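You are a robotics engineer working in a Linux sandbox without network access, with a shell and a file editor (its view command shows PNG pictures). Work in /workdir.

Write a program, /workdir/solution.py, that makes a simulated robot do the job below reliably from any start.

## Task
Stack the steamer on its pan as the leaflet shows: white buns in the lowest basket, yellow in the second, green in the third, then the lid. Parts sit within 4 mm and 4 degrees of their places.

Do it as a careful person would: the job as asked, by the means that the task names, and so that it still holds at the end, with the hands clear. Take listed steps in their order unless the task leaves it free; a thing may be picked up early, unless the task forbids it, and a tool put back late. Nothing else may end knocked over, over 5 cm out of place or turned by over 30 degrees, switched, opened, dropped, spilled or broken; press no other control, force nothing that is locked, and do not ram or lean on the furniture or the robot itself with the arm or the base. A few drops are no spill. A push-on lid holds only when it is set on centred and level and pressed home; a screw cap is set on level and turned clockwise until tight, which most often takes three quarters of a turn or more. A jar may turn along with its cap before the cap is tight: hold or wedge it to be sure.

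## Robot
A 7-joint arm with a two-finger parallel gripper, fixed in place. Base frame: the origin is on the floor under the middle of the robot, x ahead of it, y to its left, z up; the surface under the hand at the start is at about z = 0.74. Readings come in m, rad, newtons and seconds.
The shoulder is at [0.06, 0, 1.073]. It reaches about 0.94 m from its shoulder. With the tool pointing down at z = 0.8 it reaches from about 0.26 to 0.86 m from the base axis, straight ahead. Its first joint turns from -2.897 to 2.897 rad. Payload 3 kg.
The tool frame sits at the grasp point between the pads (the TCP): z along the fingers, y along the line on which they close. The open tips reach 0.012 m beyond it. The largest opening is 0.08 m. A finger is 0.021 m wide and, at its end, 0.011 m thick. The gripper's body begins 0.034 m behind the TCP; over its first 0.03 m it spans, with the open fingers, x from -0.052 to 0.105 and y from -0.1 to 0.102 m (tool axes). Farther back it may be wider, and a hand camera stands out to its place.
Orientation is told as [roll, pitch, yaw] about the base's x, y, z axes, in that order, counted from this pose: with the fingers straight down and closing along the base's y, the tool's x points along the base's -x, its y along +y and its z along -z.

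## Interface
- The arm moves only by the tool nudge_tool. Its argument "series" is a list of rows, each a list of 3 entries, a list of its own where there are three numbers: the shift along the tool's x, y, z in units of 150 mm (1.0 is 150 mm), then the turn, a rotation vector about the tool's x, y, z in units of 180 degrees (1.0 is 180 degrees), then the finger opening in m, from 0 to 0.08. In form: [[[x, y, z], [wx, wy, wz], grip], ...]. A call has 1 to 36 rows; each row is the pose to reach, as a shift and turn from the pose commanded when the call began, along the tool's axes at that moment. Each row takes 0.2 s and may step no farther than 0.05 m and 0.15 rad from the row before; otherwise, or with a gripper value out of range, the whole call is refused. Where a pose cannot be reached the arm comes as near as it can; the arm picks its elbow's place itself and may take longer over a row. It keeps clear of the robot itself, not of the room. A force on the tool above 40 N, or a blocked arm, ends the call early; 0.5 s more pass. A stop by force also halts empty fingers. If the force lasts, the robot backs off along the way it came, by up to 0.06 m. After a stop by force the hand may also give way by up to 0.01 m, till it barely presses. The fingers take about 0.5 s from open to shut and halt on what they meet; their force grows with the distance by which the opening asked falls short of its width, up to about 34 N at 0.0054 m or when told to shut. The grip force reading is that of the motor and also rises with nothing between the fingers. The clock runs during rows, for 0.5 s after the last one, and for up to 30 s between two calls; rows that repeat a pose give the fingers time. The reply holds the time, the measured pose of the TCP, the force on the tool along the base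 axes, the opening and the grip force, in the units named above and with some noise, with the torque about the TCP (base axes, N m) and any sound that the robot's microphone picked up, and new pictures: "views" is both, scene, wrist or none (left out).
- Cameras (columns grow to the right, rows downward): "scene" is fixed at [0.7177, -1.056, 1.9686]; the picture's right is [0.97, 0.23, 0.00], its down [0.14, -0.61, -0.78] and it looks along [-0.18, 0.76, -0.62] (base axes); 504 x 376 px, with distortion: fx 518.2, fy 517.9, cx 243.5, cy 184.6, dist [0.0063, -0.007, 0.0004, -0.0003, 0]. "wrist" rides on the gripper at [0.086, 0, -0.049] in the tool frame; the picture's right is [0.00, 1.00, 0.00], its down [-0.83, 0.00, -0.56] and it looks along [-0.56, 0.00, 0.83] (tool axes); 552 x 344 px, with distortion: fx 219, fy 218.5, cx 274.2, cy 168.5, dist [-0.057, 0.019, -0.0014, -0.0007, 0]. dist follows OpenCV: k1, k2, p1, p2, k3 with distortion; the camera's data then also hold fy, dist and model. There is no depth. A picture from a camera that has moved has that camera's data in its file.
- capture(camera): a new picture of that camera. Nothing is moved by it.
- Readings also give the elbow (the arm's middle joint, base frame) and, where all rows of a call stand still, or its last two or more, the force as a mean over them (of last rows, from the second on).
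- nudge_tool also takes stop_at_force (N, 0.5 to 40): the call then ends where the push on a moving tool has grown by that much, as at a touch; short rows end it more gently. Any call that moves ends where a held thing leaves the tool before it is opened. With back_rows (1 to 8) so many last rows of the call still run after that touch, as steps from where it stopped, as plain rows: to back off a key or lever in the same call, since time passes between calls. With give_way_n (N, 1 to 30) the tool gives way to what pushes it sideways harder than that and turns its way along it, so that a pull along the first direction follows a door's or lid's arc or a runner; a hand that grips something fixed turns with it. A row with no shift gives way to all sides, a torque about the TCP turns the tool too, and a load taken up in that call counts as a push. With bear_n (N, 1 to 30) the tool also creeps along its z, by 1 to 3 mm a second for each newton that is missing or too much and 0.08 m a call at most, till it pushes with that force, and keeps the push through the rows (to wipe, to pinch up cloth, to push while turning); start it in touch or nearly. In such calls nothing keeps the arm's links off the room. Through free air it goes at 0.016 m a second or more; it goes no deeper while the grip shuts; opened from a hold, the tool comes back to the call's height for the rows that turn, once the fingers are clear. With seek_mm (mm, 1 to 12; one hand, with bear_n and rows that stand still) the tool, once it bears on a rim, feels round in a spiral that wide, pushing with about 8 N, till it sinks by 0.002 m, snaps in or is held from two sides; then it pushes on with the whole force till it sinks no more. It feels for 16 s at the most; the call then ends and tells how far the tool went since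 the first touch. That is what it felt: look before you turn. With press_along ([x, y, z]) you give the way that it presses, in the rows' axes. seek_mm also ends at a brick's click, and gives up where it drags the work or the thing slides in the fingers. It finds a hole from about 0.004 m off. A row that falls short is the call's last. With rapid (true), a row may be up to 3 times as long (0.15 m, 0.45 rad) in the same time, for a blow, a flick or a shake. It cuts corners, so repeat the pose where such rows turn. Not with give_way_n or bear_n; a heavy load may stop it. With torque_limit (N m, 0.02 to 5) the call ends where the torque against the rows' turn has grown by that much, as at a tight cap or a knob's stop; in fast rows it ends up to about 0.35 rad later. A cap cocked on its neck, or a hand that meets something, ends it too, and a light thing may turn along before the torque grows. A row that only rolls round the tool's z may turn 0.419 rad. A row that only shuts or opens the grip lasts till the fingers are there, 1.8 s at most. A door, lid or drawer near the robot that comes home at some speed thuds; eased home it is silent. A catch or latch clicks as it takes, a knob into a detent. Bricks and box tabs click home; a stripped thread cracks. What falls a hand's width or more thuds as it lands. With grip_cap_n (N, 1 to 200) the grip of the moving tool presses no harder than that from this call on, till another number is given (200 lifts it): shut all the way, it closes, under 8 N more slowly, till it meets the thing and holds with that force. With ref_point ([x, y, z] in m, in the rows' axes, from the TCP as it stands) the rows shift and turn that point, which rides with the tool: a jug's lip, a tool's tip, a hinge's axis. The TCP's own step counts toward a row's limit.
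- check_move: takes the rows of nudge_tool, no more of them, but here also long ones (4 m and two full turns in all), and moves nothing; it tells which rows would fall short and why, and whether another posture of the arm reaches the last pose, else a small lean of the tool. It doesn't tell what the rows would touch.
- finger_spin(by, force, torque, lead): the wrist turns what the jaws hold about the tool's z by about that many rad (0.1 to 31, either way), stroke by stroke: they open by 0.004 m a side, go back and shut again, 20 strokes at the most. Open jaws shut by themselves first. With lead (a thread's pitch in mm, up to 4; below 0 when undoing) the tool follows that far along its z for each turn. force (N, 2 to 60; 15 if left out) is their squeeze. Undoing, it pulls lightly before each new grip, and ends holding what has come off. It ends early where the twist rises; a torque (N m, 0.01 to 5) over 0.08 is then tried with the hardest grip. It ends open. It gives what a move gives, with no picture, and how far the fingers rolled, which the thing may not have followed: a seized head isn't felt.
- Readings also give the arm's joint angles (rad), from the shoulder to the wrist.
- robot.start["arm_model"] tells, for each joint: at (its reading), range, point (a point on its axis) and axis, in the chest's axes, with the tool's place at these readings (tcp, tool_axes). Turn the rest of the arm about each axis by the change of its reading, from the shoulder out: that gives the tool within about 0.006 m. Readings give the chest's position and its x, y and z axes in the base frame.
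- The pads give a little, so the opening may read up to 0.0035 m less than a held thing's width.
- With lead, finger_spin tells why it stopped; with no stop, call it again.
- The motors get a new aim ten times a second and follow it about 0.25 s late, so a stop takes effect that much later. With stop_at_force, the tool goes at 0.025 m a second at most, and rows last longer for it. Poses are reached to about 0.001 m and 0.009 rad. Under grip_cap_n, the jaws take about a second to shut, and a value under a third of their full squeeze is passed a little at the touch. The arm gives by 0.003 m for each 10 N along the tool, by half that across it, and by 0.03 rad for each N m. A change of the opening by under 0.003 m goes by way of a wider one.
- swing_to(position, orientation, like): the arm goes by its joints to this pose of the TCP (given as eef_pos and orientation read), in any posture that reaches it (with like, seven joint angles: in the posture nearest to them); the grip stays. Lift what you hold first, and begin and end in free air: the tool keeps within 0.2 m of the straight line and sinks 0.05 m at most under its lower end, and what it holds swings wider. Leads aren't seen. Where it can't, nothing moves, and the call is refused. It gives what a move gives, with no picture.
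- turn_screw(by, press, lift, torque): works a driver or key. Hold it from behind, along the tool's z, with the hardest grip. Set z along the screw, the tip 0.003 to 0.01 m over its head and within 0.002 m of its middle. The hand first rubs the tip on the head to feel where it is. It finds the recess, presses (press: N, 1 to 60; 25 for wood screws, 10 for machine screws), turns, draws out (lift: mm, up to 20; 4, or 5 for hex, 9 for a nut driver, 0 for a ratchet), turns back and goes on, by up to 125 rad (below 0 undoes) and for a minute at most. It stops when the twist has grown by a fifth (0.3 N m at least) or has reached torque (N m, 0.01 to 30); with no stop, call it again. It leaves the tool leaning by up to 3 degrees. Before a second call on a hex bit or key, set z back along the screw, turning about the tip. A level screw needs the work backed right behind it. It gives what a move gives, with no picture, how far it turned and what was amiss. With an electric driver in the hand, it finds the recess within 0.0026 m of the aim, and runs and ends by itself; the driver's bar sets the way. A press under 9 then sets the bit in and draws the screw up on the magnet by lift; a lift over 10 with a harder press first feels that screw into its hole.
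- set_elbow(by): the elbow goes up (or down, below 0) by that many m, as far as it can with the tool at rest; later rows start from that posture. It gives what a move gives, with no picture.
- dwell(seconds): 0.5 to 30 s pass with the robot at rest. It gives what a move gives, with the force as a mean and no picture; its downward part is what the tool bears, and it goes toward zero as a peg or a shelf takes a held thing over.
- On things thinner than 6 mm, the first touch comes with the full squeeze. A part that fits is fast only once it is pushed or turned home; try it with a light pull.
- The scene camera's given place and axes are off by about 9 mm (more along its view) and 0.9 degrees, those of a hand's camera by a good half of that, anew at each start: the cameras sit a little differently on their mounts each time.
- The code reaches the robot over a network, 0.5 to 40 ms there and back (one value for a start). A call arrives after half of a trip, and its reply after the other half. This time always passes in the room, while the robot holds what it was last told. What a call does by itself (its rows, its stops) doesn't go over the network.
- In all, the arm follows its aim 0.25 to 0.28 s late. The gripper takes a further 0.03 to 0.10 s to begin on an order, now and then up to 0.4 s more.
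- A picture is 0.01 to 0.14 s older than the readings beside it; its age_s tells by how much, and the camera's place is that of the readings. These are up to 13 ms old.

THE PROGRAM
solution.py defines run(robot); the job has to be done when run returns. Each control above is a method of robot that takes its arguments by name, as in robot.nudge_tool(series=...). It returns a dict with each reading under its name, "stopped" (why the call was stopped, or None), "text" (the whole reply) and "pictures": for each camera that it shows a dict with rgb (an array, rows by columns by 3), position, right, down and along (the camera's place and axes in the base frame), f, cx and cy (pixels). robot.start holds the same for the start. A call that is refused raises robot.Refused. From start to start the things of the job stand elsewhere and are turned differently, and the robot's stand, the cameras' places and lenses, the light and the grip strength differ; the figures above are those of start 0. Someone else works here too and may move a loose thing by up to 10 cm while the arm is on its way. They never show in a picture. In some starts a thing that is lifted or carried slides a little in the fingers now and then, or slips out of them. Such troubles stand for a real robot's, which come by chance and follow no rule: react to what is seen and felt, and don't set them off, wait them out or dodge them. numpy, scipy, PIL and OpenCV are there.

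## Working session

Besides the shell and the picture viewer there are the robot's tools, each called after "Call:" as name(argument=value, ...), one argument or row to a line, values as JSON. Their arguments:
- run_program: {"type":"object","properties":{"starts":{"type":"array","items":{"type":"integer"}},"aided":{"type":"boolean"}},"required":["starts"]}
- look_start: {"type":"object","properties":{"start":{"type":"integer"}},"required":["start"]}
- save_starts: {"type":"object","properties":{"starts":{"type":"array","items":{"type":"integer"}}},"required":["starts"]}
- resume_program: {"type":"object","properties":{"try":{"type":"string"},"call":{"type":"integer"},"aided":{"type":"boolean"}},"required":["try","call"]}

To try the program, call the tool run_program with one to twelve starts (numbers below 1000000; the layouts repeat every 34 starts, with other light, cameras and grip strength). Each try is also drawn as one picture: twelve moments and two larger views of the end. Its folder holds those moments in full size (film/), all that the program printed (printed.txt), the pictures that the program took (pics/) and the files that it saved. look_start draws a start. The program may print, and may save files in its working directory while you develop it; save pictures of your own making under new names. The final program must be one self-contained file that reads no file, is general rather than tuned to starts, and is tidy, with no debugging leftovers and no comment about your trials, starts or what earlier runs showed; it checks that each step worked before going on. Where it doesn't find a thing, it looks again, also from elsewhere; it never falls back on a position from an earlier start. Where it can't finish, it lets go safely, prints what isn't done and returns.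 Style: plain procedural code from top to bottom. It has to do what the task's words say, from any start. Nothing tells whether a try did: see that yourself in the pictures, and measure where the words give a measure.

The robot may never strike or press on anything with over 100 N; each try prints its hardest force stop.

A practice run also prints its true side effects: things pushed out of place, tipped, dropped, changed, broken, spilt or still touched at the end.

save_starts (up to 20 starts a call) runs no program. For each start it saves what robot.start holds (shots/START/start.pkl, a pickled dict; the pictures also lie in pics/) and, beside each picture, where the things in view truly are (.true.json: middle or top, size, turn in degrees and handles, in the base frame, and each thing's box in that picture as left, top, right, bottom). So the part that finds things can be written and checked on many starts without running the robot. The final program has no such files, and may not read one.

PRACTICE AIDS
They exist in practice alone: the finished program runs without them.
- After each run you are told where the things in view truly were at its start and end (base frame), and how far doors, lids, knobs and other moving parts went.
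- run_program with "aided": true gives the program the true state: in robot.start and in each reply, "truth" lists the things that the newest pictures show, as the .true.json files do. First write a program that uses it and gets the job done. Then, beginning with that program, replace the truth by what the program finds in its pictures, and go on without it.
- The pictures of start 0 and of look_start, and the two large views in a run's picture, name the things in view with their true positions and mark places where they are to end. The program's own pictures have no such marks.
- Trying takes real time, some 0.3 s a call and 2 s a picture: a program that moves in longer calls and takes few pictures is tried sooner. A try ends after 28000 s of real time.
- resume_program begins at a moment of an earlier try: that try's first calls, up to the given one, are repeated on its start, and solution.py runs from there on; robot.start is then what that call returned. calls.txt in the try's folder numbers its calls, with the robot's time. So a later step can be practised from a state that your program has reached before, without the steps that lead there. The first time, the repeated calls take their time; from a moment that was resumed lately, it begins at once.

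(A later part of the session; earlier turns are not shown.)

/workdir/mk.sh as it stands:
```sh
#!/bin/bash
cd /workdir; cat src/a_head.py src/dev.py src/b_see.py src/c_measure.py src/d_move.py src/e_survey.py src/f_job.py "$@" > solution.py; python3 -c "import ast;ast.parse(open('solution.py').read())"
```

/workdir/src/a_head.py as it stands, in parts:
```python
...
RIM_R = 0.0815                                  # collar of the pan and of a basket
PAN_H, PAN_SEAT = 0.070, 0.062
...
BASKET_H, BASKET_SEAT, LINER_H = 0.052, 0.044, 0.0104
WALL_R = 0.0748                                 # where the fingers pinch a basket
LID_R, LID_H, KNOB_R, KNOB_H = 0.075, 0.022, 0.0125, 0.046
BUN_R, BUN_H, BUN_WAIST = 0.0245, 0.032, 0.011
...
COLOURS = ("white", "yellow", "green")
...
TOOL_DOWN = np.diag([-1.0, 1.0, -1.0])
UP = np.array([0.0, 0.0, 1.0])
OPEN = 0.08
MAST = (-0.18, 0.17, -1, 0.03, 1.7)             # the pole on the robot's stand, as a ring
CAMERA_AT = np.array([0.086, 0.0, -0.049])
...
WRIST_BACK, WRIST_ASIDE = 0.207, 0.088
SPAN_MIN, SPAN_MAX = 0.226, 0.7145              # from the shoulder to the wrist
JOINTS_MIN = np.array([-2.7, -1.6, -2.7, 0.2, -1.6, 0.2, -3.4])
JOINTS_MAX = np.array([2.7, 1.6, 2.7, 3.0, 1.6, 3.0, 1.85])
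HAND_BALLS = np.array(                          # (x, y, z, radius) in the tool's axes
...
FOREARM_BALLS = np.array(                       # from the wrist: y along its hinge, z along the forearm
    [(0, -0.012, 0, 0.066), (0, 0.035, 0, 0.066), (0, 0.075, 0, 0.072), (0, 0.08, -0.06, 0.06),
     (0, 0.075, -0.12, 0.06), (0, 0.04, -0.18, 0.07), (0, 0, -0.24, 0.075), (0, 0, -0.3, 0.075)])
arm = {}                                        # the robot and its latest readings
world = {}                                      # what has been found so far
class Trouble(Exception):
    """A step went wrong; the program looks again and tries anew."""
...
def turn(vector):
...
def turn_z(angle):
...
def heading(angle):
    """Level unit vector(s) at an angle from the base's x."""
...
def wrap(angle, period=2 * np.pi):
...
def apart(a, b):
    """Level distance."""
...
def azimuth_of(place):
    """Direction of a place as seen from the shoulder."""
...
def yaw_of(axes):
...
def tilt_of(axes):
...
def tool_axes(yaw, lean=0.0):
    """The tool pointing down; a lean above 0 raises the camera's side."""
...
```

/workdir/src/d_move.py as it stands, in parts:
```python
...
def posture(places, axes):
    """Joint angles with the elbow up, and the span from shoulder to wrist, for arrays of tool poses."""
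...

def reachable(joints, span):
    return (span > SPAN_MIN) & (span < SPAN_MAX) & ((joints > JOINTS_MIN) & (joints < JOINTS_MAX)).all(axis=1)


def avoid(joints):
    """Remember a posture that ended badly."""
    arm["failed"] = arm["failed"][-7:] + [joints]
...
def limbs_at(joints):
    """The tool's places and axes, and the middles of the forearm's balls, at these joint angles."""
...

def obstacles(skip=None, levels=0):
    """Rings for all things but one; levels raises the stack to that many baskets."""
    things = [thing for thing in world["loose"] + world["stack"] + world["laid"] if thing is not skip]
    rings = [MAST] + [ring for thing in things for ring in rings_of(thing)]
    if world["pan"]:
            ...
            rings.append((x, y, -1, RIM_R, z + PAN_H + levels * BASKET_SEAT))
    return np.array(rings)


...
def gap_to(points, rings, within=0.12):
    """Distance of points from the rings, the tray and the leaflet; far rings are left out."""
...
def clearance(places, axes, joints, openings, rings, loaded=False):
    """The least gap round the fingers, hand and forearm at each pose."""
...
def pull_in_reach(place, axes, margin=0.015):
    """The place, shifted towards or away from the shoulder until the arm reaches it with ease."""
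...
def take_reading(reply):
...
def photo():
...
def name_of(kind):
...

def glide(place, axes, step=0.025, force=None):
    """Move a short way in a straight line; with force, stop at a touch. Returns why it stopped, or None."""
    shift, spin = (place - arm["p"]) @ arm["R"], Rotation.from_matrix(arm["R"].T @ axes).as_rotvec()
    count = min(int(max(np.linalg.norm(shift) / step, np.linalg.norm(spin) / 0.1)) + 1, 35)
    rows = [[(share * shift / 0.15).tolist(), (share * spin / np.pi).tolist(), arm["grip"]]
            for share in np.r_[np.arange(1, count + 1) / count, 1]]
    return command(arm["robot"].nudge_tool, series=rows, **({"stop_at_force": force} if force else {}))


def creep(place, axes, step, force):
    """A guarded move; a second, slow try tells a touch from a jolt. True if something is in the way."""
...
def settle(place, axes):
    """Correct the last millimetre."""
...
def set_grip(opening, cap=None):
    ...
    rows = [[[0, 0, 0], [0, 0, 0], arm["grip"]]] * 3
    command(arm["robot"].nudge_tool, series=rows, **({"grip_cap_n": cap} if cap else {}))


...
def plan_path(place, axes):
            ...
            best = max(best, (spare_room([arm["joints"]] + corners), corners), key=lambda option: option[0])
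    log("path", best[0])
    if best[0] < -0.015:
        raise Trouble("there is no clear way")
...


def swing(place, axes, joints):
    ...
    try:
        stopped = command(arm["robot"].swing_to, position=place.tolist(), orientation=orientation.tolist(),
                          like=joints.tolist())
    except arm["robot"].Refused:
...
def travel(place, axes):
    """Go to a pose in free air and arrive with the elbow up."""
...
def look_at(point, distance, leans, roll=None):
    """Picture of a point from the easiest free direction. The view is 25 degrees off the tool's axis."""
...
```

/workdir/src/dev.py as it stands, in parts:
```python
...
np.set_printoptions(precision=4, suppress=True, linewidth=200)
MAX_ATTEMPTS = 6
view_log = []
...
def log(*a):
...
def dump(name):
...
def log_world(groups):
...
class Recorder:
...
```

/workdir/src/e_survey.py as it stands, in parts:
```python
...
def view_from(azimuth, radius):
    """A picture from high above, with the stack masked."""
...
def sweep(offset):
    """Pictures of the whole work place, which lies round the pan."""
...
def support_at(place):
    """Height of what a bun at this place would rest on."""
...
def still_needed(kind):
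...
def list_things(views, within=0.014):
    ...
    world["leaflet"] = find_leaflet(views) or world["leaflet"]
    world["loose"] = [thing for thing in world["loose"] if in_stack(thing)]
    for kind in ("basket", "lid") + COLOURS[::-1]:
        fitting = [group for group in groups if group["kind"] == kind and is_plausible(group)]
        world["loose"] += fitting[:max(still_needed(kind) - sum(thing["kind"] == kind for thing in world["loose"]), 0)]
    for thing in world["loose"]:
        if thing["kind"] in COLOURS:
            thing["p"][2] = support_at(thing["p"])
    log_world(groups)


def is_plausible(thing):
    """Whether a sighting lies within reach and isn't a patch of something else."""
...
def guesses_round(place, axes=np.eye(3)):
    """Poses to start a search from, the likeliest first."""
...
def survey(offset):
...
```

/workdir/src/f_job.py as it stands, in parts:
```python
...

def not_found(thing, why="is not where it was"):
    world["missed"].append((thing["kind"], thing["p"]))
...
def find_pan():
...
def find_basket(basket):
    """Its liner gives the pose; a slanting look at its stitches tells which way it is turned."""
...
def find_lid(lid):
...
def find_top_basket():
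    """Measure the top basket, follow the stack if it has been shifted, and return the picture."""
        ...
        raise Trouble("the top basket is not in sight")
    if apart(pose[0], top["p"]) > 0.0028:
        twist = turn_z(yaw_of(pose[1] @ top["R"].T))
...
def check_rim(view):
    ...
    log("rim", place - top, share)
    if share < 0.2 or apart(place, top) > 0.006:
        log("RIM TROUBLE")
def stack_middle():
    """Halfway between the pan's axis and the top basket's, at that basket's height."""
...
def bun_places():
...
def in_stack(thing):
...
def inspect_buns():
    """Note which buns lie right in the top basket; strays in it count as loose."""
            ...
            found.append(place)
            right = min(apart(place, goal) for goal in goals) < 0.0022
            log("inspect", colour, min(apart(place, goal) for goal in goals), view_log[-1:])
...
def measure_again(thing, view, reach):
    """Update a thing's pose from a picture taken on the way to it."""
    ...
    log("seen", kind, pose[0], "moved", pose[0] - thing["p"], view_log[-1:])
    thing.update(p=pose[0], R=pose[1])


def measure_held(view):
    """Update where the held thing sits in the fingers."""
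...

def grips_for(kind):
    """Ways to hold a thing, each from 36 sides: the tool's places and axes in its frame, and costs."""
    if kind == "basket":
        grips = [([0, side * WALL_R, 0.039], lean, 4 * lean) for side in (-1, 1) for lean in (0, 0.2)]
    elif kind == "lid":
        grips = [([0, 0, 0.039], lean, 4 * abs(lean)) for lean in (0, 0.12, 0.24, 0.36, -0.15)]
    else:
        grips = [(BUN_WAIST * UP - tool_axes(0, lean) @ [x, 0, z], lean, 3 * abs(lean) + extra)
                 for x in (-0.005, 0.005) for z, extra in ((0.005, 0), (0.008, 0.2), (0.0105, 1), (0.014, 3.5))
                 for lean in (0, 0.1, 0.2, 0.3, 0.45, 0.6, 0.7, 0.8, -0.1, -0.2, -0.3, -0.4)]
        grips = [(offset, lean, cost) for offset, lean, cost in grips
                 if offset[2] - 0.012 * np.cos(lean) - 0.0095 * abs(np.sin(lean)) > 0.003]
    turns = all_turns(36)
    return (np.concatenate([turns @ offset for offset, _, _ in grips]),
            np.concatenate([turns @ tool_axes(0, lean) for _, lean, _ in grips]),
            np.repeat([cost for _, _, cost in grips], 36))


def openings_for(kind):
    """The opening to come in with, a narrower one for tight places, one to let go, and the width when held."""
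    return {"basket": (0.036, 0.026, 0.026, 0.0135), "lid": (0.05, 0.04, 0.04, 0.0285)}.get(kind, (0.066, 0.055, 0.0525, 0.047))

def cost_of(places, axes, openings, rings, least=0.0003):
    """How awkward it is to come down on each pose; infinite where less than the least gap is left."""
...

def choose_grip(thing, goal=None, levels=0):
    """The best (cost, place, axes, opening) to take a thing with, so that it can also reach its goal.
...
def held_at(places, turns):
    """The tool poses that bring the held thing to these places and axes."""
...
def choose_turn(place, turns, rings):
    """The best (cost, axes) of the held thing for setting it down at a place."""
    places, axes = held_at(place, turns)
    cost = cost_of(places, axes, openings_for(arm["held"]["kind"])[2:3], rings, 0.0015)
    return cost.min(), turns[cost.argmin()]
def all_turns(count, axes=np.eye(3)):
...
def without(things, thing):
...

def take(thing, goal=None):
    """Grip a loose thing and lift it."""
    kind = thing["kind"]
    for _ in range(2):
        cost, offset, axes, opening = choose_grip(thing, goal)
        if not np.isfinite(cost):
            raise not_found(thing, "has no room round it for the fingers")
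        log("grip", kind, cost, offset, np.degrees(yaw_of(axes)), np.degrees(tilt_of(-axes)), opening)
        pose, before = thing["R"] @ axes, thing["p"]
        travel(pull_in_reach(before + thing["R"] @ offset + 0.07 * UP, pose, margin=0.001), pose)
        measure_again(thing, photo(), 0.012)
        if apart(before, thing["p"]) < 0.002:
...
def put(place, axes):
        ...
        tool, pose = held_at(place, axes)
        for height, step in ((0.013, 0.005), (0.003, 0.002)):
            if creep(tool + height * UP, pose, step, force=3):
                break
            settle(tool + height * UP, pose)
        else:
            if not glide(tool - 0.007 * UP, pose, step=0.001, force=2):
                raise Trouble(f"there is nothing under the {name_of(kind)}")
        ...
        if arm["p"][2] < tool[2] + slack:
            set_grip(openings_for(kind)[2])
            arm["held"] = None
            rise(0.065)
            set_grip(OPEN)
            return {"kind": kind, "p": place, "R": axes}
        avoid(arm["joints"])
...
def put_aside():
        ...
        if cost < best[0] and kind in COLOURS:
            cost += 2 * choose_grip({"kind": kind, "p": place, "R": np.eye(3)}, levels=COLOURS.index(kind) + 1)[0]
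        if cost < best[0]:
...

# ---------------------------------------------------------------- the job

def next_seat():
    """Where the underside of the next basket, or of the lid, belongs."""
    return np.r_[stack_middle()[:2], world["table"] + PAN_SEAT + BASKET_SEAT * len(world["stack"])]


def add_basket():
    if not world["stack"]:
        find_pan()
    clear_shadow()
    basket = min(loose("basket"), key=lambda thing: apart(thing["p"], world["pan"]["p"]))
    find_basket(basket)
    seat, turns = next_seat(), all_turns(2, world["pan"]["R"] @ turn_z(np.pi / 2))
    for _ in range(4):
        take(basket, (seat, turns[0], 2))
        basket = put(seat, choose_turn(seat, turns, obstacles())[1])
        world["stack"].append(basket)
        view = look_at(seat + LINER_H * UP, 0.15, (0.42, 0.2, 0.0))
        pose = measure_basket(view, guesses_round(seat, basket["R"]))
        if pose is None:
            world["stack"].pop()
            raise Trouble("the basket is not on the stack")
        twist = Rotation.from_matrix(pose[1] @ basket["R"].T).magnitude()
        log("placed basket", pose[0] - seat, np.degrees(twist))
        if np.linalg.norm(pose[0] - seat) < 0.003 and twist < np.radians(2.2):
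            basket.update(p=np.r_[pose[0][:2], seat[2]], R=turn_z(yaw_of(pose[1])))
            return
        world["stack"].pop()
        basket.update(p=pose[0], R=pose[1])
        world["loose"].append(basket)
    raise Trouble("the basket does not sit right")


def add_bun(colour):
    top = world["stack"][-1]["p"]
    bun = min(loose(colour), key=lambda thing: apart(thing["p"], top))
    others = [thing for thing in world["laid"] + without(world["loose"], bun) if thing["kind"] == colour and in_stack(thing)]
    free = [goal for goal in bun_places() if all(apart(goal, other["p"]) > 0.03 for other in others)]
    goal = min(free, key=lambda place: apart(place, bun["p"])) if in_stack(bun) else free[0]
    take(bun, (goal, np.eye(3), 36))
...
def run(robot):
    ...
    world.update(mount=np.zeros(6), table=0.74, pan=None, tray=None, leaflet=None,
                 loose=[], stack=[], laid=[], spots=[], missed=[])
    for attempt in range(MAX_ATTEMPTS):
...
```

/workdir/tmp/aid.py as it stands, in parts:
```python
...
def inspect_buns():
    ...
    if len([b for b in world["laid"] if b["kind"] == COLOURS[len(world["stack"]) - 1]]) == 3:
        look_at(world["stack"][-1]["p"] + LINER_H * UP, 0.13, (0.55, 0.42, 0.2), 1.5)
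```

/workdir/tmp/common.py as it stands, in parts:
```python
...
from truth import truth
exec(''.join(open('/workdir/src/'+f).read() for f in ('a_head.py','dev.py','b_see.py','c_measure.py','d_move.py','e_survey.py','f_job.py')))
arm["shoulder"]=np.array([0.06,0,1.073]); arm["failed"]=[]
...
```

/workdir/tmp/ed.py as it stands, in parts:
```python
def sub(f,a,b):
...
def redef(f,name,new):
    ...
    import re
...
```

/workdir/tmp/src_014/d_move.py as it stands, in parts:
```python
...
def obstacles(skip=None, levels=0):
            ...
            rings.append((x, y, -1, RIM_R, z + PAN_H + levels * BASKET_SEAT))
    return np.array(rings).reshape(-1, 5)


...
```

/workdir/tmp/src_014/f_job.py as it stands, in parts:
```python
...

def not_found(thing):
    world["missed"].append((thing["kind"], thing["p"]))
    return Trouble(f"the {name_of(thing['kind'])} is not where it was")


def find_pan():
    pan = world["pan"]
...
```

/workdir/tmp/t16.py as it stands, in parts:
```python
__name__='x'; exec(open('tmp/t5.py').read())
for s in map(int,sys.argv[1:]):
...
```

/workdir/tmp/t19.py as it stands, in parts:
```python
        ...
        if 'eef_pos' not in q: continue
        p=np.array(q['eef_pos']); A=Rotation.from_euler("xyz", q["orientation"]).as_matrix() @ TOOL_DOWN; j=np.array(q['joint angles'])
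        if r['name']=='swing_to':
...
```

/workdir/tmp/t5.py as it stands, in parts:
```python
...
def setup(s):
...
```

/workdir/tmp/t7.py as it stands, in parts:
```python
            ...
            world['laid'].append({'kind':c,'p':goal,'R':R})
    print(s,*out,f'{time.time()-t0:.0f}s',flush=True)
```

```bash
cd /workdir && cp -r src tmp/src_021 && python3 - <<'E'
import sys; sys.path.insert(0,'tmp')
from ed import *
sub('a_head.py','WALL_R = 0.0748                                 # where the fingers pinch a basket','WALL_R, WALL_FACETS = 0.074, 16                 # where the fingers pinch a basket')
sub('a_head.py','0.226, 0.7145','0.226, 0.7155')
sub('a_head.py','0.2, -3.4])','0.2, -3.52])')
sub('a_head.py','3.0, 1.85])','3.0, 1.95])')
redef('d_move.py','command','''
def command(control, aim, **arguments):
    """Carry out a move to the aimed pose and check that nothing fell. Returns why it stopped early, or None."""
    reply = control(**arguments)
    take_reading(reply)
    held, stopped = arm["held"], reply["stopped"]
    arm["aim"] = (arm["p"], arm["R"]) if stopped or np.linalg.norm(aim[0] - arm["p"]) > 0.005 else aim
    if stopped: log("stopped", stopped[:90], arm["p"], reply["contact_force"], arguments.get("stop_at_force"))
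    if not stopped and np.linalg.norm(aim[0] - arm["p"]) > 0.003: log("SHORT", arm["p"] - aim[0], reply["text"][:200])
    if held and (arm["width"] < 0.5 * held["width"] or "left the tool" in (stopped or "")):
        arm["held"] = None
        raise Trouble(f"the {name_of(held['kind'])} slipped out")
    return stopped
''')
redef('d_move.py','glide','''
def glide(place, axes, step=0.025, force=None):
    """Move a short way in a straight line; with force, stop at a touch. Returns why it stopped, or None."""
    start, start_axes = arm["aim"]
    shift, spin = (place - start) @ start_axes, Rotation.from_matrix(start_axes.T @ axes).as_rotvec()
    count = min(int(max(np.linalg.norm(shift) / step, np.linalg.norm(spin) / 0.1)) + 1, 35)
    rows = [[(share * shift / 0.15).tolist(), (share * spin / np.pi).tolist(), arm["grip"]]
            for share in np.r_[np.arange(1, count + 1) / count, 1]]
    return command(arm["robot"].nudge_tool, (place, axes), series=rows, **({"stop_at_force": force} if force else {}))
''')
redef('d_move.py','settle','')
sub('d_move.py','command(arm["robot"].nudge_tool, series=rows, **({"grip_cap_n"','command(arm["robot"].nudge_tool, arm["aim"], series=rows, **({"grip_cap_n"')
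sub('d_move.py','''command(arm["robot"].swing_to, position=place.tolist(), orientation=orientation.tolist(),
                          like=joints.tolist())''','''command(arm["robot"].swing_to, (place, axes), position=place.tolist(),
                          orientation=orientation.tolist(), like=joints.tolist())''')
sub('d_move.py','''def obstacles(skip=None, levels=0):
    """Rings for all things but one; levels raises the stack to that many baskets."""
    things = [thing for thing in world["loose"] + world["stack"] + world["laid"] if thing is not skip]
''','''def without(things, *left_out):
    return [thing for thing in things if not any(thing is other for other in left_out)]


def obstacles(*left_out, levels=0):
    """Rings for all things but those left out; levels raises the stack to that many baskets."""
    things = without(world["loose"] + world["stack"] + world["laid"], *left_out)
''')
redef('f_job.py','without','')
sub('e_survey.py','''    world["loose"] = [thing for thing in world["loose"] if in_stack(thing)]
''','''    measured = [thing for thing in world["loose"] if thing.get("measured")]
    world["loose"] = [thing for thing in world["loose"] if in_stack(thing)]
''')
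sub('e_survey.py','''    for thing in world["loose"]:
        if thing["kind"] in COLOURS:
            thing["p"][2] = support_at(thing["p"])
''','''    for thing in world["loose"]:
        for before in measured:
            if before["kind"] == thing["kind"] and apart(before["p"], thing["p"]) < 0.008:
                thing.update(before)
        if thing["kind"] in COLOURS:
            thing["p"][2] = support_at(thing["p"])
''')
sub('f_job.py','''    thing.update(p=pose[0], R=pose[1])


def measure_held''','''    thing.update(p=pose[0], R=pose[1], measured=True)


def measure_held''')
redef('f_job.py','not_found','''
def not_found(thing):
    thing["measured"] = False
    world["missed"].append((thing["kind"], thing["p"]))
    return Trouble(f"the {name_of(thing['kind'])} is not where it was")
''')
sub('f_job.py','> 0.0028:','> 0.006:')
redef('f_job.py','grips_for','''
def grips_for(kind):
    """Ways to hold a thing, by grip and side: the tool's places and axes in its frame, and costs."""
    sides = all_turns(36)
    if kind == "basket":
        sides = all_turns(WALL_FACETS, turn_z(np.pi / WALL_FACETS))
        grips = [([0, side * WALL_R, 0.039], lean, 4 * lean) for side in (-1, 1) for lean in (0, 0.2)]
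    elif kind == "lid":
        grips = [([0, 0, 0.039], lean, 4 * abs(lean)) for lean in (0, 0.12, 0.24, 0.36, -0.15)]
    else:
        grips = [(BUN_WAIST * UP - tool_axes(0, lean) @ [x, 0, z], lean, 2 * abs(lean) + extra)
                 for x in (-0.006, 0.006) for z, extra in ((0.007, 0), (0.011, 0.3), (0.014, 3))
                 for lean in (0, 0.1, 0.2, 0.3, 0.45, 0.6, 0.7, 0.8, -0.1, -0.2, -0.3, -0.4)]
        grips = [(offset, lean, cost) for offset, lean, cost in grips
                 if offset[2] - 0.012 * np.cos(lean) - 0.0095 * abs(np.sin(lean)) > 0.003]
    return (np.concatenate([sides @ offset for offset, _, _ in grips]),
            np.concatenate([sides @ tool_axes(0, lean) for _, lean, _ in grips]),
            np.outer([cost for _, _, cost in grips], np.ones(len(sides))))
''')
sub('f_job.py','{"basket": (0.036, 0.026, 0.026, 0.0135), "lid": (0.05, 0.04, 0.04, 0.0285)}.get(kind, (0.066, 0.055, 0.0525, 0.047))','{"basket": (0.036, 0.026, 0.026, 0.012), "lid": (0.05, 0.04, 0.04, 0.0285)}.get(kind, (0.066, 0.055, 0.052, 0.0465))')
redef('f_job.py','choose_grip','''
def choose_grip(thing, rings, goal=None):
    """The best (cost, place, axes, opening) to take a thing with, so that it can also reach its goal.

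    A goal is a place, axes, and the number of turns at which the thing looks the same.
    """
    offsets, axes, base = grips_for(thing["kind"])
    wide, narrow, release, width = openings_for(thing["kind"])
    if goal:
        place, pose, count = goal
        putting = cost_of(place + offsets @ pose.T, pose @ axes, [release], rings, least=0.004)
        base = base + np.tile(np.minimum(2 * putting.reshape(len(base), count, -1).min(axis=1), 10), count)
    places, poses = thing["p"] + offsets @ thing["R"].T, thing["R"] @ axes
    cost = base.ravel() + [cost_of(places, poses, [wide, width], rings), cost_of(places, poses, [narrow], rings) + 0.4]
    which, best = np.unravel_index(cost.argmin(), cost.shape)
    return cost.min(), offsets[best], axes[best], (wide, narrow)[which]
''')
sub('f_job.py','[2:3], rings, 0.0015)','[2:3], rings, least=0.003)')
redef('f_job.py','rise','''
def rise(height, step=0.012):
    place, axes = arm["aim"]
    place = pull_in_reach(place + height * UP, axes, margin=0.001)
    if glide(place, axes, step) and glide(place, axes, step):
        raise Trouble("the hand was stopped")


def grip(thing, goal=None):
    """Look at a thing from just above it, come down and shut the fingers on it."""
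    kind = thing["kind"]
    for _ in range(2):
        cost, offset, axes, opening = choose_grip(thing, obstacles(thing), goal)
        if not np.isfinite(cost):
            raise Trouble(f"the fingers have no room round the {name_of(kind)}")
        log("grip", kind, cost, offset, np.degrees(yaw_of(axes)), np.degrees(tilt_of(-axes)), opening)
        pose, before = thing["R"] @ axes, thing["p"]
        travel(pull_in_reach(before + thing["R"] @ offset + 0.07 * UP, pose, margin=0.001), pose)
        measure_again(thing, photo(), 0.012)
        if apart(before, thing["p"]) < 0.002 or cost < 2:
            break
    place, pose = thing["p"] + thing["R"] @ offset, thing["R"] @ axes
    arm["grip"] = opening
    if creep(place + 0.04 * UP, pose, step=0.008, force=4) or creep(place, pose, step=0.005, force=4):
        avoid(arm["joints"])
        raise Trouble(f"the fingers met something on the way to the {name_of(kind)}")
    set_grip(0, cap=15 if kind in COLOURS else 200)
    log("closed", arm["width"], arm["p"] - place)
    if abs(arm["width"] - openings_for(kind)[3]) > 0.005:
        avoid(arm["joints"])
        set_grip(opening)
        raise Trouble(f"the fingers missed the {name_of(kind)}")
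    pose = arm["R"].T @ thing["R"]
    between = (thing["p"] - arm["p"]) @ arm["R"]
    between[1] = -(offset @ axes)[1]
    arm["held"] = {"kind": kind, "p": between, "R": pose, "width": arm["width"]}


def release():
    """Open the fingers a little and draw them out upwards."""
    opening = openings_for(arm["held"]["kind"])[2]
    arm["held"] = None
    set_grip(opening)
    rise(0.024, step=0.003)
    rise(0.04)
    set_grip(OPEN)
''')
redef('f_job.py','take','''
def take(thing, goal=None):
    """Grip a loose thing and lift it."""
    grip(thing, goal)
    world["loose"] = without(world["loose"], thing)
    if thing["p"][2] < world["table"] + 0.006:
        world["spots"].append((thing["kind"], thing["p"]))
    rise(0.02, step=0.004)
    rise(0.05)
    measure_held(photo())
''')
sub('f_job.py','''        for height, step in ((0.013, 0.005), (0.003, 0.002)):
            if creep(tool + height * UP, pose, step, force=3):
                break
            settle(tool + height * UP, pose)
        else:
''','''        if not any(creep(tool + height * UP, pose, step, force=3)
                   for height, step in ((0.045, 0.005), (0.013, 0.004), (0.003, 0.002))):
''')
sub('f_job.py','''            set_grip(openings_for(kind)[2])
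            arm["held"] = None
            rise(0.065)
            set_grip(OPEN)
''','''            release()
''')
sub('f_job.py','''choose_grip({"kind": kind, "p": place, "R": np.eye(3)}, levels=COLOURS.index(kind) + 1)[0]''','''choose_grip({"kind": kind, "p": place, "R": np.eye(3)}, obstacles(levels=COLOURS.index(kind) + 1))[0]''')
s=open('src/f_job.py').read()
s=s[:s.index('# ---------------------------------------------------------------- the job')]+'''# ---------------------------------------------------------------- the job

def tolerance():
    """How far a part may be off before it is moved again; this grows while there is no headway."""
    return min(0.002 + 0.0003 * world["stalls"], 0.0033)


def next_seat():
    """Where the underside of the next basket, or of the lid, belongs."""
    return np.r_[stack_middle()[:2], world["table"] + PAN_SEAT + BASKET_SEAT * len(world["stack"])]


def basket_turns():
    return all_turns(2, world["pan"]["R"] @ turn_z(np.pi / 2))


def clear_shadow():
    """Move buns that would be hard to reach behind the taller stack, as long as that is easiest."""
    level = len(world["stack"])
    for bun in [thing for thing in world["loose"] if thing["kind"] in COLOURS]:
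        def cost_at(levels):
            gone = [thing for thing in world["loose"] if thing["kind"] in COLOURS[level:levels][:COLOURS.index(bun["kind"]) - level]]
            return choose_grip(bun, obstacles(bun, *gone, levels=levels))[0]

        costs = [cost_at(levels) for levels in range(level, COLOURS.index(bun["kind"]) + 2)]
        if costs[-1] > costs[0] + 2.5 and min(costs[1:]) > costs[0] - 0.5:
            log("shadow", np.array(costs))
            take(bun)
            put_aside()


def add_basket():
    if not world["stack"]:
        find_pan()
    clear_shadow()
    basket = min(loose("basket"), key=lambda thing: apart(thing["p"], world["pan"]["p"]))
    find_basket(basket)
    seat, turns = next_seat(), basket_turns()
    take(basket, (seat, turns[0], 2))
    basket = put(seat, choose_turn(seat, turns, obstacles())[1])
    world["loose"].append(basket)
    view = look_at(seat + LINER_H * UP, 0.15, (0.42, 0.2, 0.0))
    pose = measure_basket(view, guesses_round(seat, basket["R"]))
    if pose is None:
        world["loose"].pop()
        raise Trouble("the basket is not on the stack")
    basket.update(p=pose[0], R=pose[1])
    log("placed basket", pose[0] - seat, np.degrees(Rotation.from_matrix(pose[1] @ basket["R"].T).as_rotvec()))
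    if apart(pose[0], seat) < 0.005 and abs(pose[0][2] - seat[2]) < 0.0025 and tilt_of(pose[1]) < np.radians(2):
        basket.update(p=np.r_[pose[0][:2], seat[2]], R=turn_z(yaw_of(pose[1])))
        world["stack"].append(world["loose"].pop())


def top_is_askew():
    top = world["stack"][-1]
    twist = wrap(yaw_of(top["R"] @ basket_turns()[0].T), np.pi)
    return max(apart(top["p"], world["pan"]["p"]), 0.05 * abs(twist)) > tolerance()


def centre_top():
    """Slide the top basket, with what is in it, onto the pan's axis."""
    top = world["stack"][-1]
    log("centring", top["p"] - world["pan"]["p"])
    axes = max(basket_turns(), key=lambda axes: np.trace(axes.T @ top["R"]))
    grip(top)
    glide(*held_at(np.r_[world["pan"]["p"][:2], top["p"][2]], axes), step=0.001, force=8)
    release()
    top["R"] = axes
    inspect_buns()


def add_bun(colour):
    top = world["stack"][-1]["p"]
    bun = min(loose(colour), key=lambda thing: apart(thing["p"], top))
    others = [thing for thing in world["laid"] + without(world["loose"], bun) if thing["kind"] == colour and in_stack(thing)]
    free = [goal for goal in bun_places() if all(apart(goal, other["p"]) > 0.03 for other in others)]
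    goal = min(free, key=lambda place: apart(place, bun["p"])) if in_stack(bun) else free[0]
    take(bun, (goal, np.eye(3), 36))
    cost, axes = choose_turn(goal, all_turns(72), obstacles())
    log("put cost", cost)
    if np.isfinite(cost):
        world["laid"].append(put(goal, axes))
        inspect_buns()
    else:
        put_aside()


def knob_height(lid):
    """How far the lid's knob stands above where it should, felt with the fingertips."""
    knob = lid["p"] + (KNOB_H + 0.012) * UP
    axes = all_turns(36, TOOL_DOWN)
    pose = axes[cost_of(np.tile(knob + 0.01 * UP, (36, 1)), axes, [0], obstacles()).argmin()]
    travel(knob + 0.025 * UP, pose)
    set_grip(0.004)
    creep(knob + 0.008 * UP, pose, step=0.003, force=3)
    glide(knob - 0.006 * UP, pose, step=0.001, force=2)
    height = arm["p"][2] - knob[2]
    rise(0.04)
    set_grip(OPEN)
    return height


def add_lid():
    lid = loose("lid")[0]
    find_lid(lid)
    seat, turns = next_seat(), all_turns(4, world["pan"]["R"])
    take(lid, (seat, turns[0], 4))
    lid = put(seat, choose_turn(seat, turns, obstacles())[1])
    world["loose"].append(lid)
    find_lid(lid)
    twist, height = wrap(yaw_of(lid["R"] @ turns[0].T), np.pi / 2), knob_height(lid)
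    log("placed lid", lid["p"] - seat, np.degrees(twist), height)
    if max(apart(lid["p"], world["pan"]["p"]) - 0.0005, 0.05 * abs(twist), height) < tolerance():
        world["laid"].append(world["loose"].pop())
    else:
        lid["p"] = lid["p"] + max(height, 0) * UP


def next_step():
    level = len(world["stack"])
    if level and top_is_askew() and not any(thing["kind"] == "lid" and in_stack(thing) for thing in world["loose"]):
        centre_top()
    elif level and still_needed(COLOURS[level - 1]):
        add_bun(COLOURS[level - 1])
    elif level < 3:
        add_basket()
    else:
        add_lid()


def free_hand():
    """After a trouble: get clear, and set down whatever is still held."""
    if arm["held"]:
        put_aside()
    else:
        rise(0.07 if arm["p"][2] < world["table"] + 0.3 else 0.0, step=0.006)
        set_grip(OPEN)


def run(robot):
    robot = Recorder(robot)  # dev
    arm.update(robot=robot, grip=OPEN, held=None, failed=[])
    take_reading(robot.start)
    arm["aim"] = (arm["p"], arm["R"])
    arm["shoulder"] = np.array(robot.start["chest position"]) + robot.start["arm_model"]["point"][0]
    world.update(mount=np.zeros(6), table=0.74, pan=None, tray=None, leaflet=None,
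                 loose=[], stack=[], laid=[], spots=[], missed=[], stalls=0)
    most, troubles, surveyed = 0, 0, False
    while most < 13 and world["stalls"] < MAX_STALLS:
        try:
            if not surveyed:
                if troubles:
                    free_hand()
                survey(offset=np.radians((0, 8, -8)[troubles % 3]))
                surveyed = True
            next_step()
        except (Trouble, robot.Refused) as trouble:
            print(f"Looking again: {trouble}.")
            log("TROUBLE", trouble); dump(f"trouble{troubles}")
            troubles, surveyed = troubles + 1, False
        count = len(world["stack"]) + len(world["laid"])
        world["stalls"] = 0 if count > most else world["stalls"] + 1
        most = max(most, count)
    if most == 13:
        view_from(azimuth_of(world["pan"]["p"]), 0.49)
        print("The steamer is stacked.")
    else:
        print("Not done")
'''
s=s.replace('''right = min(apart(place, goal) for goal in goals) < 0.0022''','''right = min(apart(place, goal) for goal in goals) < tolerance() + 0.0003''')
open('src/f_job.py','w').write(s)
sub('dev.py','MAX_ATTEMPTS = 6','MAX_STALLS = 7')
E
sed -i 's/missed=\[\])/missed=[], stalls=0)/' tmp/common.py
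sed -i 's/0.13, (0.55, 0.42, 0.2), 1.5)/0.16, (0.42, 0.2, 0.0), 1.5)/' tmp/aid.py
./mk.sh tmp/aid.py && python3 tmp/lint.py
```

```text
unused ['_measure_bun', 'copy', 'run', 'time']
```

```bash
cd /workdir && cat > tmp/mock.py <<'E'
__name__='x'; exec(open('tmp/t5.py').read())
import collections
class Robot:
    class Refused(Exception): pass
    def reply(s,stopped=None):
        return dict(t=s.t,eef_pos=s.p,orientation=Rotation.from_matrix(s.R@TOOL_DOWN).as_euler('xyz'),grip_width=s.w,stopped=stopped,contact_force=0,text='',**{'joint angles':posture(s.p[None],s.R[None])[0][0]})
    def swing_to(s,position,orientation,like):
        s.p=np.array(position); s.R=Rotation.from_euler('xyz',orientation).as_matrix()@TOOL_DOWN; s.t+=1; s.n+=1; return s.reply()
    def nudge_tool(s,series,stop_at_force=None,grip_cap_n=None):
        d,w,g=series[-1]; s.p=s.p+s.R@np.array(d)*.15; s.R=s.R@turn(np.array(w)*np.pi); s.t+=1; s.n+=1
        if g>0: s.w=g
        elif not arm['held']: s.w=openings_for(s.kind)[3]
        if stop_at_force==2: s.p=s.p+.0065*UP; return s.reply('touch')
        return s.reply()
events=[]
def log(*a):
    if a[0] in('path','shadow','aside','TROUBLE') or (a[0]=='grip' and a[2]>8): events.append(f'{a[0]}:{a[1] if not isinstance(a[1],float) else round(a[1],3)}'+(f'{a[2]:.1f}' if a[0]=='grip' else ''))
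    if a[0]=='put cost': events.append(f'{a[1]:.1f}')
dump=lambda n:None; Recorder=lambda r:r; photo=lambda:None; check_rim=measure_held=lambda v:None
def measure_again(t,v,r): robot.kind=t['kind']
measure_basket=lambda v,g,least=0:g[0]
read_stitches=lambda v,p,a:a
measure_lid=lambda v,p,a,f,r:(p,a)
measure_pan=lambda v,p,r:p
read_handles=lambda v,p:world['pan']['R']
inspect_buns=lambda:find_top_basket()
_find_basket=find_basket
def find_basket(b):
    R=b['R']; _find_basket(b); b['R']=R
_find_lid=find_lid
def find_lid(b):
    R=b['R']; _find_lid(b); b['R']=R
def view_from(azimuth,radius):
    axes = tool_axes(azimuth, 0.33); place = arm["shoulder"] * [1, 1, 0] + radius * heading(azimuth) + (world["table"] + 0.43) * UP
    travel(pull_in_reach(place, axes), axes)
def survey(offset):
    if world['pan'] is None:
        setup(S); pan=world['pan']
        if not world['leaflet']: world['leaflet']={'p':pan['p']+0.345*pan['R'][:,0],'R':pan['R']}
    sweep(offset)
for S in map(int,sys.argv[1:]):
    d=pickle.load(open(f'shots/{S%34}/start.pkl','rb')); robot=Robot(); robot.start=d; robot.t=robot.n=0; robot.w=.08; events=[]; t0=time.time()
    import io,contextlib
    with contextlib.redirect_stdout(io.StringIO()) as o: run(robot)
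    print(S,o.getvalue().splitlines()[-1][:11],robot.n,f'{time.time()-t0:.0f}s',*events,flush=True)
E
(timeout 550 python3 tmp/mock.py 4 12 > tmp/o1 2>&1 & timeout 550 python3 tmp/mock.py 31 21 > tmp/o2 2>&1; wait); cat tmp/o1 tmp/o2 | cut -c1-700
```

```text
4 The steamer 289 47s 1.6 1.5 1.7 1.3 1.3 1.3 shadow:[3.1083    inf] aside:2.654 grip:green11.5 path:-0.004 inf aside:2.227 path:-0.004 1.3 1.5 1.6
12 The steamer 256 35s 1.4 1.4 1.3 1.6 1.7 1.4 path:-0.0 path:-0.014 path:-0.003 1.3 1.7 1.2
31 Not done 148 36s shadow:[3.1089 3.1089 7.1745] aside:14.623 grip:white10.6 inf aside:1.766 grip:white10.6 inf aside:1.766 grip:white10.6 inf aside:1.766 grip:white10.6 inf aside:1.766 grip:white10.6 inf aside:1.766 grip:white10.6 inf aside:1.766 grip:white10.6 inf aside:1.766
21 Not done 137 44s grip:white13.4 path:-0.002 inf aside:2.173 path:-0.003 grip:white10.6 inf aside:1.775 grip:white10.6 inf aside:1.775 grip:white10.6 inf aside:1.775 grip:white10.6 inf aside:1.775 grip:white10.6 inf aside:1.775 grip:white10.6 inf aside:1.775
```

```bash
cd /workdir && python3 - <<'E'
import sys; sys.path.insert(0,'tmp')
from ed import *
sub('f_job.py','take(bun, (goal, np.eye(3), 36))','take(bun, (goal, world["pan"]["R"], 36))')
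sub('f_job.py','choose_turn(goal, all_turns(72), obstacles())','choose_turn(goal, all_turns(180), obstacles())')
sub('f_job.py','''    if thing["p"][2] < world["table"] + 0.006:
        world["spots"].append((thing["kind"], thing["p"]))
''','')
sub('e_survey.py','''    log_world(groups)
''','''    if world["mount"].any() and not world["area"]:
        world["area"] = [thing["p"][:2] for thing in world["loose"] if thing["score"] > 0.45]
    log_world(groups)
''')
sub('f_job.py','spots=[]','area=[]')
redef('f_job.py','put_aside','''
def free_spots(radius):
    """Free places on the table, between those where parts have stood, the handiest first."""
    spots = np.array([[*(a + share * (b - a)), world["table"]] for share in (0, 0.25, 0.5, 0.75, 1)
                      for a, b in itertools.combinations(world["area"], 2)]).reshape(-1, 3)
    room = np.minimum(gap_to(spots + 0.006 * UP, obstacles(), within=0.2) - radius, 0.08)
    cost = [0.3 * apart(spot, arm["p"]) + abs(apart(spot, arm["shoulder"]) - 0.56) for spot in spots] - 4 * room
    chosen = []
    for i in np.argsort(cost):
        if room[i] > 0.008 and all(apart(spots[i], other) > 0.05 for other in chosen):
            chosen.append(spots[i])
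    return chosen


def put_aside():
    """Set the held thing down on the table, where it is easy to take again."""
    kind = arm["held"]["kind"]
    best = (np.inf, None, None)
    for place in free_spots(BUN_R if kind in COLOURS else RIM_R):
        cost, axes = choose_turn(place, all_turns(36), obstacles())
        if cost < best[0] and kind in COLOURS:
            cost += choose_grip({"kind": kind, "p": place, "R": np.eye(3)}, obstacles(levels=COLOURS.index(kind) + 1))[0]
        if cost < best[0]:
            best = (cost, place, axes)
        if best[0] < 2:
            break
    if best[1] is None:
        raise Trouble(f"there is no free spot for the {name_of(kind)}")
    log("aside", best[0], best[1])
    thing = put(*best[1:])
    world["loose"].append(dict(thing, R=np.eye(3)) if kind in COLOURS else thing)
''')
sub('d_move.py','''    log("path", best[0])
''','''    log("path", best[0], arm["p"], place)
''')
E
python3 - <<'E'
s=open('/workdir/tmp/mock.py').read()
s=s.replace("    sweep(offset)","    world['area']=world['area'] or [t['p'][:2] for t in world['loose']]\n    sweep(offset)")
s=s.replace("    if a[0]=='put cost'","    if a[0]=='path' and a[1]<-.005: events.append(f'{a[2:]} {arm[\"held\"] and arm[\"held\"][\"kind\"]}')\n    if a[0]=='aside': events.append(str(a[2][:2]))\n    if a[0]=='put cost' and a[1]>1.8")
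open('/workdir/tmp/mock.py','w').write(s)
E
(timeout 570 python3 tmp/mock.py 4 12 0 1 2 9 11 14 15 16 > tmp/o1 2>&1 & timeout 570 python3 tmp/mock.py 31 21 17 18 19 20 27 29 32 > tmp/o2 2>&1; wait); cat tmp/o1 tmp/o2 | sed 's/array//g' | cut -c1-600
```

```text
4 The steamer 288 41s shadow:[3.1318    inf] aside:1.5 [0.063 0.555] grip:green11.5 path:-0.004 inf aside:1.122 [-0.061  0.556] path:-0.004
12 The steamer 257 39s path:-0.0 path:-0.014 (([-0.2383,  0.4878,  0.8668]), ([-0.1199,  0.4105,  0.9315])) None path:-0.003
0 The steamer 268 34s grip:white11.1 inf aside:1.209 [0.116 0.466]
1 Not done 298 48s grip:white11.7 inf aside:1.287 [ 0.57   -0.4575] grip:green11.7 inf aside:1.847 [ 0.4298 -0.4308] grip:green11.2 inf aside:1.841 [ 0.4298 -0.4308] grip:green11.2 inf aside:1.841 [ 0.4298 -0.4308] grip:green11.2 inf aside:1.841 [ 0.4298 -0.4308] grip:green11.2 inf aside:1.841 [ 0.4298 -0.4308] grip:green11.2 inf aside:1.841 [ 0.4298 -0.4308] grip:green11.2 inf aside:1.841 [ 0.4298 -0.4308]
2 Not done 234 53s path:-0.001 path:-0.011 (([-0.2354,  0.4688,  0.8668]), ([-0.1218,  0.3968,  0.9315])) None path:-0.015 (([-0.1218,  0.3968,  0.9315]), ([-0.2583,  0.4885,  0.849 ])) None TROUBLE:there is no clear way path:-0.011 (([-0.2354,  0.4688,  0.8668]), ([-0.1218,  0.3968,  0.9315])) None path:-0.015 (([-0.1218,  0.3968,  0.9315]), ([-0.2583,  0.4885,  0.849 ])) None TROUBLE:there is no clear way path:-0.011 (([-0.2354,  0.4688,  0.8668]), ([-0.1218,  0.3968,  0.9315])) None path:-0.015 (([-0.1218,  0.3968,  0.9315]), ([-0.2583,  0.4885,  0.849 ])) None TROUBLE:there is no clear way
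9 The steamer 270 41s path:-0.002 grip:green12.8 inf aside:1.908 [0.516 0.326]
11 The steamer 268 29s grip:yellow15.1 inf aside:1.953 [0.49   0.3603]
14 Not done 208 78s grip:white8.1 path:-0.014 (([-0.2861,  0.5452,  0.8668]), ([-0.1676,  0.4906,  0.9315])) None path:-0.0 TROUBLE:no basket is in sight path:-0.001 TROUBLE:no basket is in sight TROUBLE:no basket is in sight TROUBLE:no basket is in sight path:-0.001 TROUBLE:no basket is in sight TROUBLE:no basket is in sight TROUBLE:no basket is in sight
15 The steamer 254 37s
16 Not done 211 39s path:-0.003 path:-0.004 TROUBLE:no basket is in sight path:-0.001 TROUBLE:no basket is in sight TROUBLE:no basket is in sight TROUBLE:no basket is in sight path:-0.001 TROUBLE:no basket is in sight TROUBLE:no basket is in sight TROUBLE:no basket is in sight
31 The steamer 304 36s shadow:[3.1089 3.1089 7.1745] aside:1.413 [ 0.851 -0.119] grip:white11.9 inf aside:1.635 [ 0.7078 -0.0095] grip:green11.6 inf aside:1.442 [ 0.679  -0.1443]
21 The steamer 270 35s grip:white13.4 path:-0.002 inf aside:1.245 [0.156  0.5573] path:-0.003
17 The steamer 271 43s path:-0.001 path:-0.003 path:-0.008 (([-0.1488,  0.4608,  0.9315]), ([-0.3099,  0.5184,  0.849 ])) None path:-0.011 (([-0.3099,  0.5184,  0.849 ]), ([0.3069, 0.4959, 0.994 ])) basket grip:green12.5 inf aside:1.259 [0.0915 0.559 ]
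18 The steamer 271 28s grip:yellow12.4 inf aside:1.911 [0.4768 0.3965] path:-0.007 (([0.248 , 0.3872, 0.9376]), ([-0.1233,  0.4369,  0.8668])) None path:-0.009 (([-0.1233,  0.4369,  0.8668]), ([-0.0336,  0.4166,  0.9315])) None
19 The steamer 255 27s
20 Not done 300 63s grip:white12.0 inf aside:1.238 [0.753 0.038] grip:green11.9 inf aside:1.959 [0.673 0.096] grip:green11.4 inf aside:1.98 [ 0.578 -0.027] grip:green11.3 inf aside:1.792 [ 0.62   -0.0127] grip:green11.2 inf aside:1.809 [ 0.62   -0.0127] grip:green11.2 inf aside:1.809 [ 0.62   -0.0127] grip:green11.2 inf aside:1.809 [ 0.62   -0.0127] grip:green11.2 inf aside:1.809 [ 0.62   -0.0127]
27 The steamer 285 40s grip:yellow11.9 inf aside:1.536 [0.052  0.5755] path:-0.005 (([-0.3033,  0.5088,  0.8668]), ([-0.1734,  0.4631,  0.9315])) None path:-0.009 (([-0.1734,  0.4631,  0.9315]), ([-0.3291,  0.5232,  0.849 ])) None path:-0.0 grip:green12.9 inf aside:1.216 [0.052  0.5755] 1.8
29 The steamer 259 31s 1.8
32 The steamer 289 39s grip:white11.9 inf aside:1.55 [0.638  0.3857] path:-0.001 path:-0.001 grip:green12.0 inf aside:1.2 [0.034 0.553] 1.9
```

```bash
cd /workdir && python3 - <<'E'
import sys; sys.path.insert(0,'tmp')
from ed import *
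sub('a_head.py','MAST = (-0.18, 0.17, -1, 0.03, 1.7)             # the pole on the robot\'s stand, as a ring','MAST, MAST_R = np.array([-0.18, 0.17]), 0.03    # the pole on the robot\'s stand')
sub('d_move.py',"[MAST] + ","")
sub('d_move.py',"return np.array(rings)\n","return np.array(rings).reshape(-1, 5)\n")
redef('d_move.py','reachable','''
def reachable(joints, span):
    from_mast = np.linalg.norm(limbs_at(joints)[2][..., :2] - MAST, axis=2) - FOREARM_BALLS[:, 3]
    in_range = (joints > JOINTS_MIN) & (joints < JOINTS_MAX)
    return (span > SPAN_MIN) & (span < SPAN_MAX) & in_range.all(axis=1) & (from_mast.min(axis=1) > MAST_R)
''')
E
cat > tmp/t22.py <<'E'
__name__='x'; exec(open('tmp/t5.py').read())
for s in map(int,sys.argv[1:]):
  setup(s); pan=world['pan']; world['loose']=[]; out=[]
  for lv in range(3):
    world['stack'].append({'kind':'basket','p':next_seat(),'R':pan['R']}); G=bun_places(); o=[]
    for k,g in enumerate(G):
        world['laid']=[{'kind':'white','p':p} for p in G[:k]]
        offs,axes,base=grips_for('white'); P=g+offs@pan['R'].T; A=pan['R']@axes; j,sp=posture(P,A); ok=reachable(j,sp); ok2=reachable(*posture(P+.04*UP,A))
        gap=clearance(P,A,j,[.052],obstacles()); lo=base.ravel()<2
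        o.append(f'{np.where(ok&ok2&lo,gap,-1).max()*1000:.1f}')
        if np.where(ok&ok2&lo,gap,-1).max()<.004:
            for i in np.argsort(-gap*lo)[:8]: print('   ',s,lv,k,round(gap[i],4),ok[i],ok2[i],round(sp[i],3),j[i])
    out.append(' '.join(o))
  print(s,round(apart(pan['p'],arm['shoulder']),3),' | '.join(out))
E
python3 tmp/t22.py $(seq 0 33)
```

```text
0 0.404 5.3 5.3 5.3 | 5.3 5.3 5.3 | 5.3 5.3 5.3
1 0.402 5.3 5.3 5.3 | 5.3 5.3 5.3 | 5.3 5.3 5.3
2 0.449 5.3 5.3 5.3 | 5.3 5.3 5.3 | 5.3 5.3 5.3
3 0.459 5.3 5.3 5.3 | 5.3 5.3 5.3 | 5.3 5.3 5.3
4 0.447 5.3 5.3 5.3 | 5.3 5.3 5.3 | 5.3 5.3 5.3
5 0.43 5.3 5.3 5.3 | 5.3 5.3 5.3 | 5.3 5.3 5.3
6 0.412 5.3 5.3 5.3 | 5.3 5.3 5.3 | 5.3 5.3 5.3
7 0.468 5.3 5.3 5.3 | 5.3 5.3 5.3 | 5.3 5.3 5.3
8 0.435 5.3 5.3 5.3 | 5.3 5.3 5.3 | 5.3 5.3 5.3
9 0.461 5.3 5.3 5.3 | 5.3 5.3 5.3 | 5.3 5.3 5.3
10 0.444 5.3 5.3 5.3 | 5.3 5.3 5.3 | 5.3 5.3 5.3
11 0.453 5.3 5.3 5.3 | 5.3 5.3 5.3 | 5.3 5.3 5.3
12 0.423 5.3 5.3 5.3 | 5.3 5.3 5.3 | 5.3 5.3 5.3
13 0.436 5.3 5.3 5.3 | 5.3 5.3 5.3 | 5.3 5.3 5.3
14 0.466 5.3 5.3 5.3 | 5.3 5.3 5.3 | 5.3 5.3 5.3
15 0.374 4.9 5.3 5.3 | 5.3 5.3 5.3 | 5.3 5.3 5.3
16 0.452 5.3 5.3 5.3 | 5.3 5.3 5.3 | 5.3 5.3 5.3
17 0.493 5.3 5.3 5.3 | 5.3 5.3 5.3 | 5.3 5.3 5.3
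18 0.444 5.3 5.3 5.3 | 5.3 5.3 5.3 | 5.3 5.3 5.3
19 0.378 5.3 5.3 5.3 | 5.3 5.3 5.3 | 5.3 5.3 5.3
20 0.463 5.3 5.3 5.3 | 5.3 5.3 5.3 | 5.3 5.3 5.3
21 0.462 5.3 5.3 5.3 | 5.3 5.3 5.3 | 5.3 5.3 5.3
22 0.519 5.3 5.3 5.3 | 5.3 5.3 5.3 | 5.3 5.3 5.3
23 0.481 5.3 5.3 5.3 | 5.3 5.3 5.3 | 5.3 5.3 5.3
24 0.45 5.3 5.3 5.3 | 5.3 5.3 5.3 | 5.3 5.3 5.3
25 0.406 5.3 5.3 5.3 | 5.3 5.3 5.3 | 5.3 5.3 5.3
26 0.44 5.3 5.3 5.3 | 5.3 5.3 5.3 | 5.3 5.3 5.3
27 0.435 5.3 5.3 5.3 | 5.3 5.3 5.3 | 5.3 5.3 5.3
28 0.533 5.3 5.3 5.3 | 5.3 5.3 5.3 | 5.3 5.3 5.3
29 0.479 5.3 5.3 5.3 | 5.3 5.3 5.3 | 5.3 5.3 5.3
30 0.508 5.3 5.3 5.3 | 5.3 5.3 5.3 | 5.3 5.3 5.3
31 0.499 5.3 5.3 5.3 | 5.3 5.3 5.3 | 5.3 5.3 5.3
32 0.438 5.3 5.3 5.3 | 5.3 5.3 5.3 | 5.3 5.3 5.3
33 0.501 5.3 5.3 5.3 | 5.3 5.3 5.3 | 5.3 5.3 5.3
```

```bash
cd /workdir && cat >> tmp/mock.py <<'E'
    pickle.dump(({k:v for k,v in arm.items() if k!='robot'},world),open(f'tmp/mock{S}.pkl','wb'))
E
python3 tmp/mock.py 1 | cut -c1-200; python3 - <<'E'
exec(open('tmp/common.py').read())
a,w=pickle.load(open('tmp/mock1.pkl','rb')); arm.update(a); world.update(w)
print([(t['kind'],t['p']) for t in world['laid']+world['loose']], bun_places())
for g in bun_places():
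    offs,axes,base=grips_for('white'); pan=world['pan']; P=g+offs@pan['R'].T; A=pan['R']@axes; j,sp=posture(P,A); ok=reachable(j,sp)
    gap=clearance(P,A,j,[.052],obstacles()); print(gap.max(),(gap*ok).max())
E
```

```text
1 Not done 298 36s grip:white11.7 inf aside:1.287 [ 0.57   -0.4575] grip:green11.7 inf aside:1.847 [ 0.4298 -0.4308] grip:green11.2 inf aside:1.841 [ 0.4298 -0.4308] grip:green11.2 inf aside:1.841 [ 0
[('white', array([ 0.4154, -0.2482,  0.8124])), ('white', array([ 0.3636, -0.2119,  0.8124])), ('white', array([ 0.3581, -0.2749,  0.8124])), ('yellow', array([ 0.4154, -0.2482,  0.8564])), ('yellow', array([ 0.3636, -0.2119,  0.8564])), ('yellow', array([ 0.3581, -0.2749,  0.8564])), ('green', array([ 0.339, -0.526,  0.74 ])), ('green', array([ 0.667, -0.372,  0.74 ])), ('lid', array([ 0.611, -0.243,  0.74 ])), ('green', array([ 0.4298, -0.4308,  0.74  ]))] [[ 0.4154 -0.2482  0.9004]
 [ 0.3636 -0.2119  0.9004]
 [ 0.3581 -0.2749  0.9004]]
0.007136920642981277 0.006039424377142361
0.007136920642981277 0.007136920642981277
0.007136920642981291 0.007136920642981291
```

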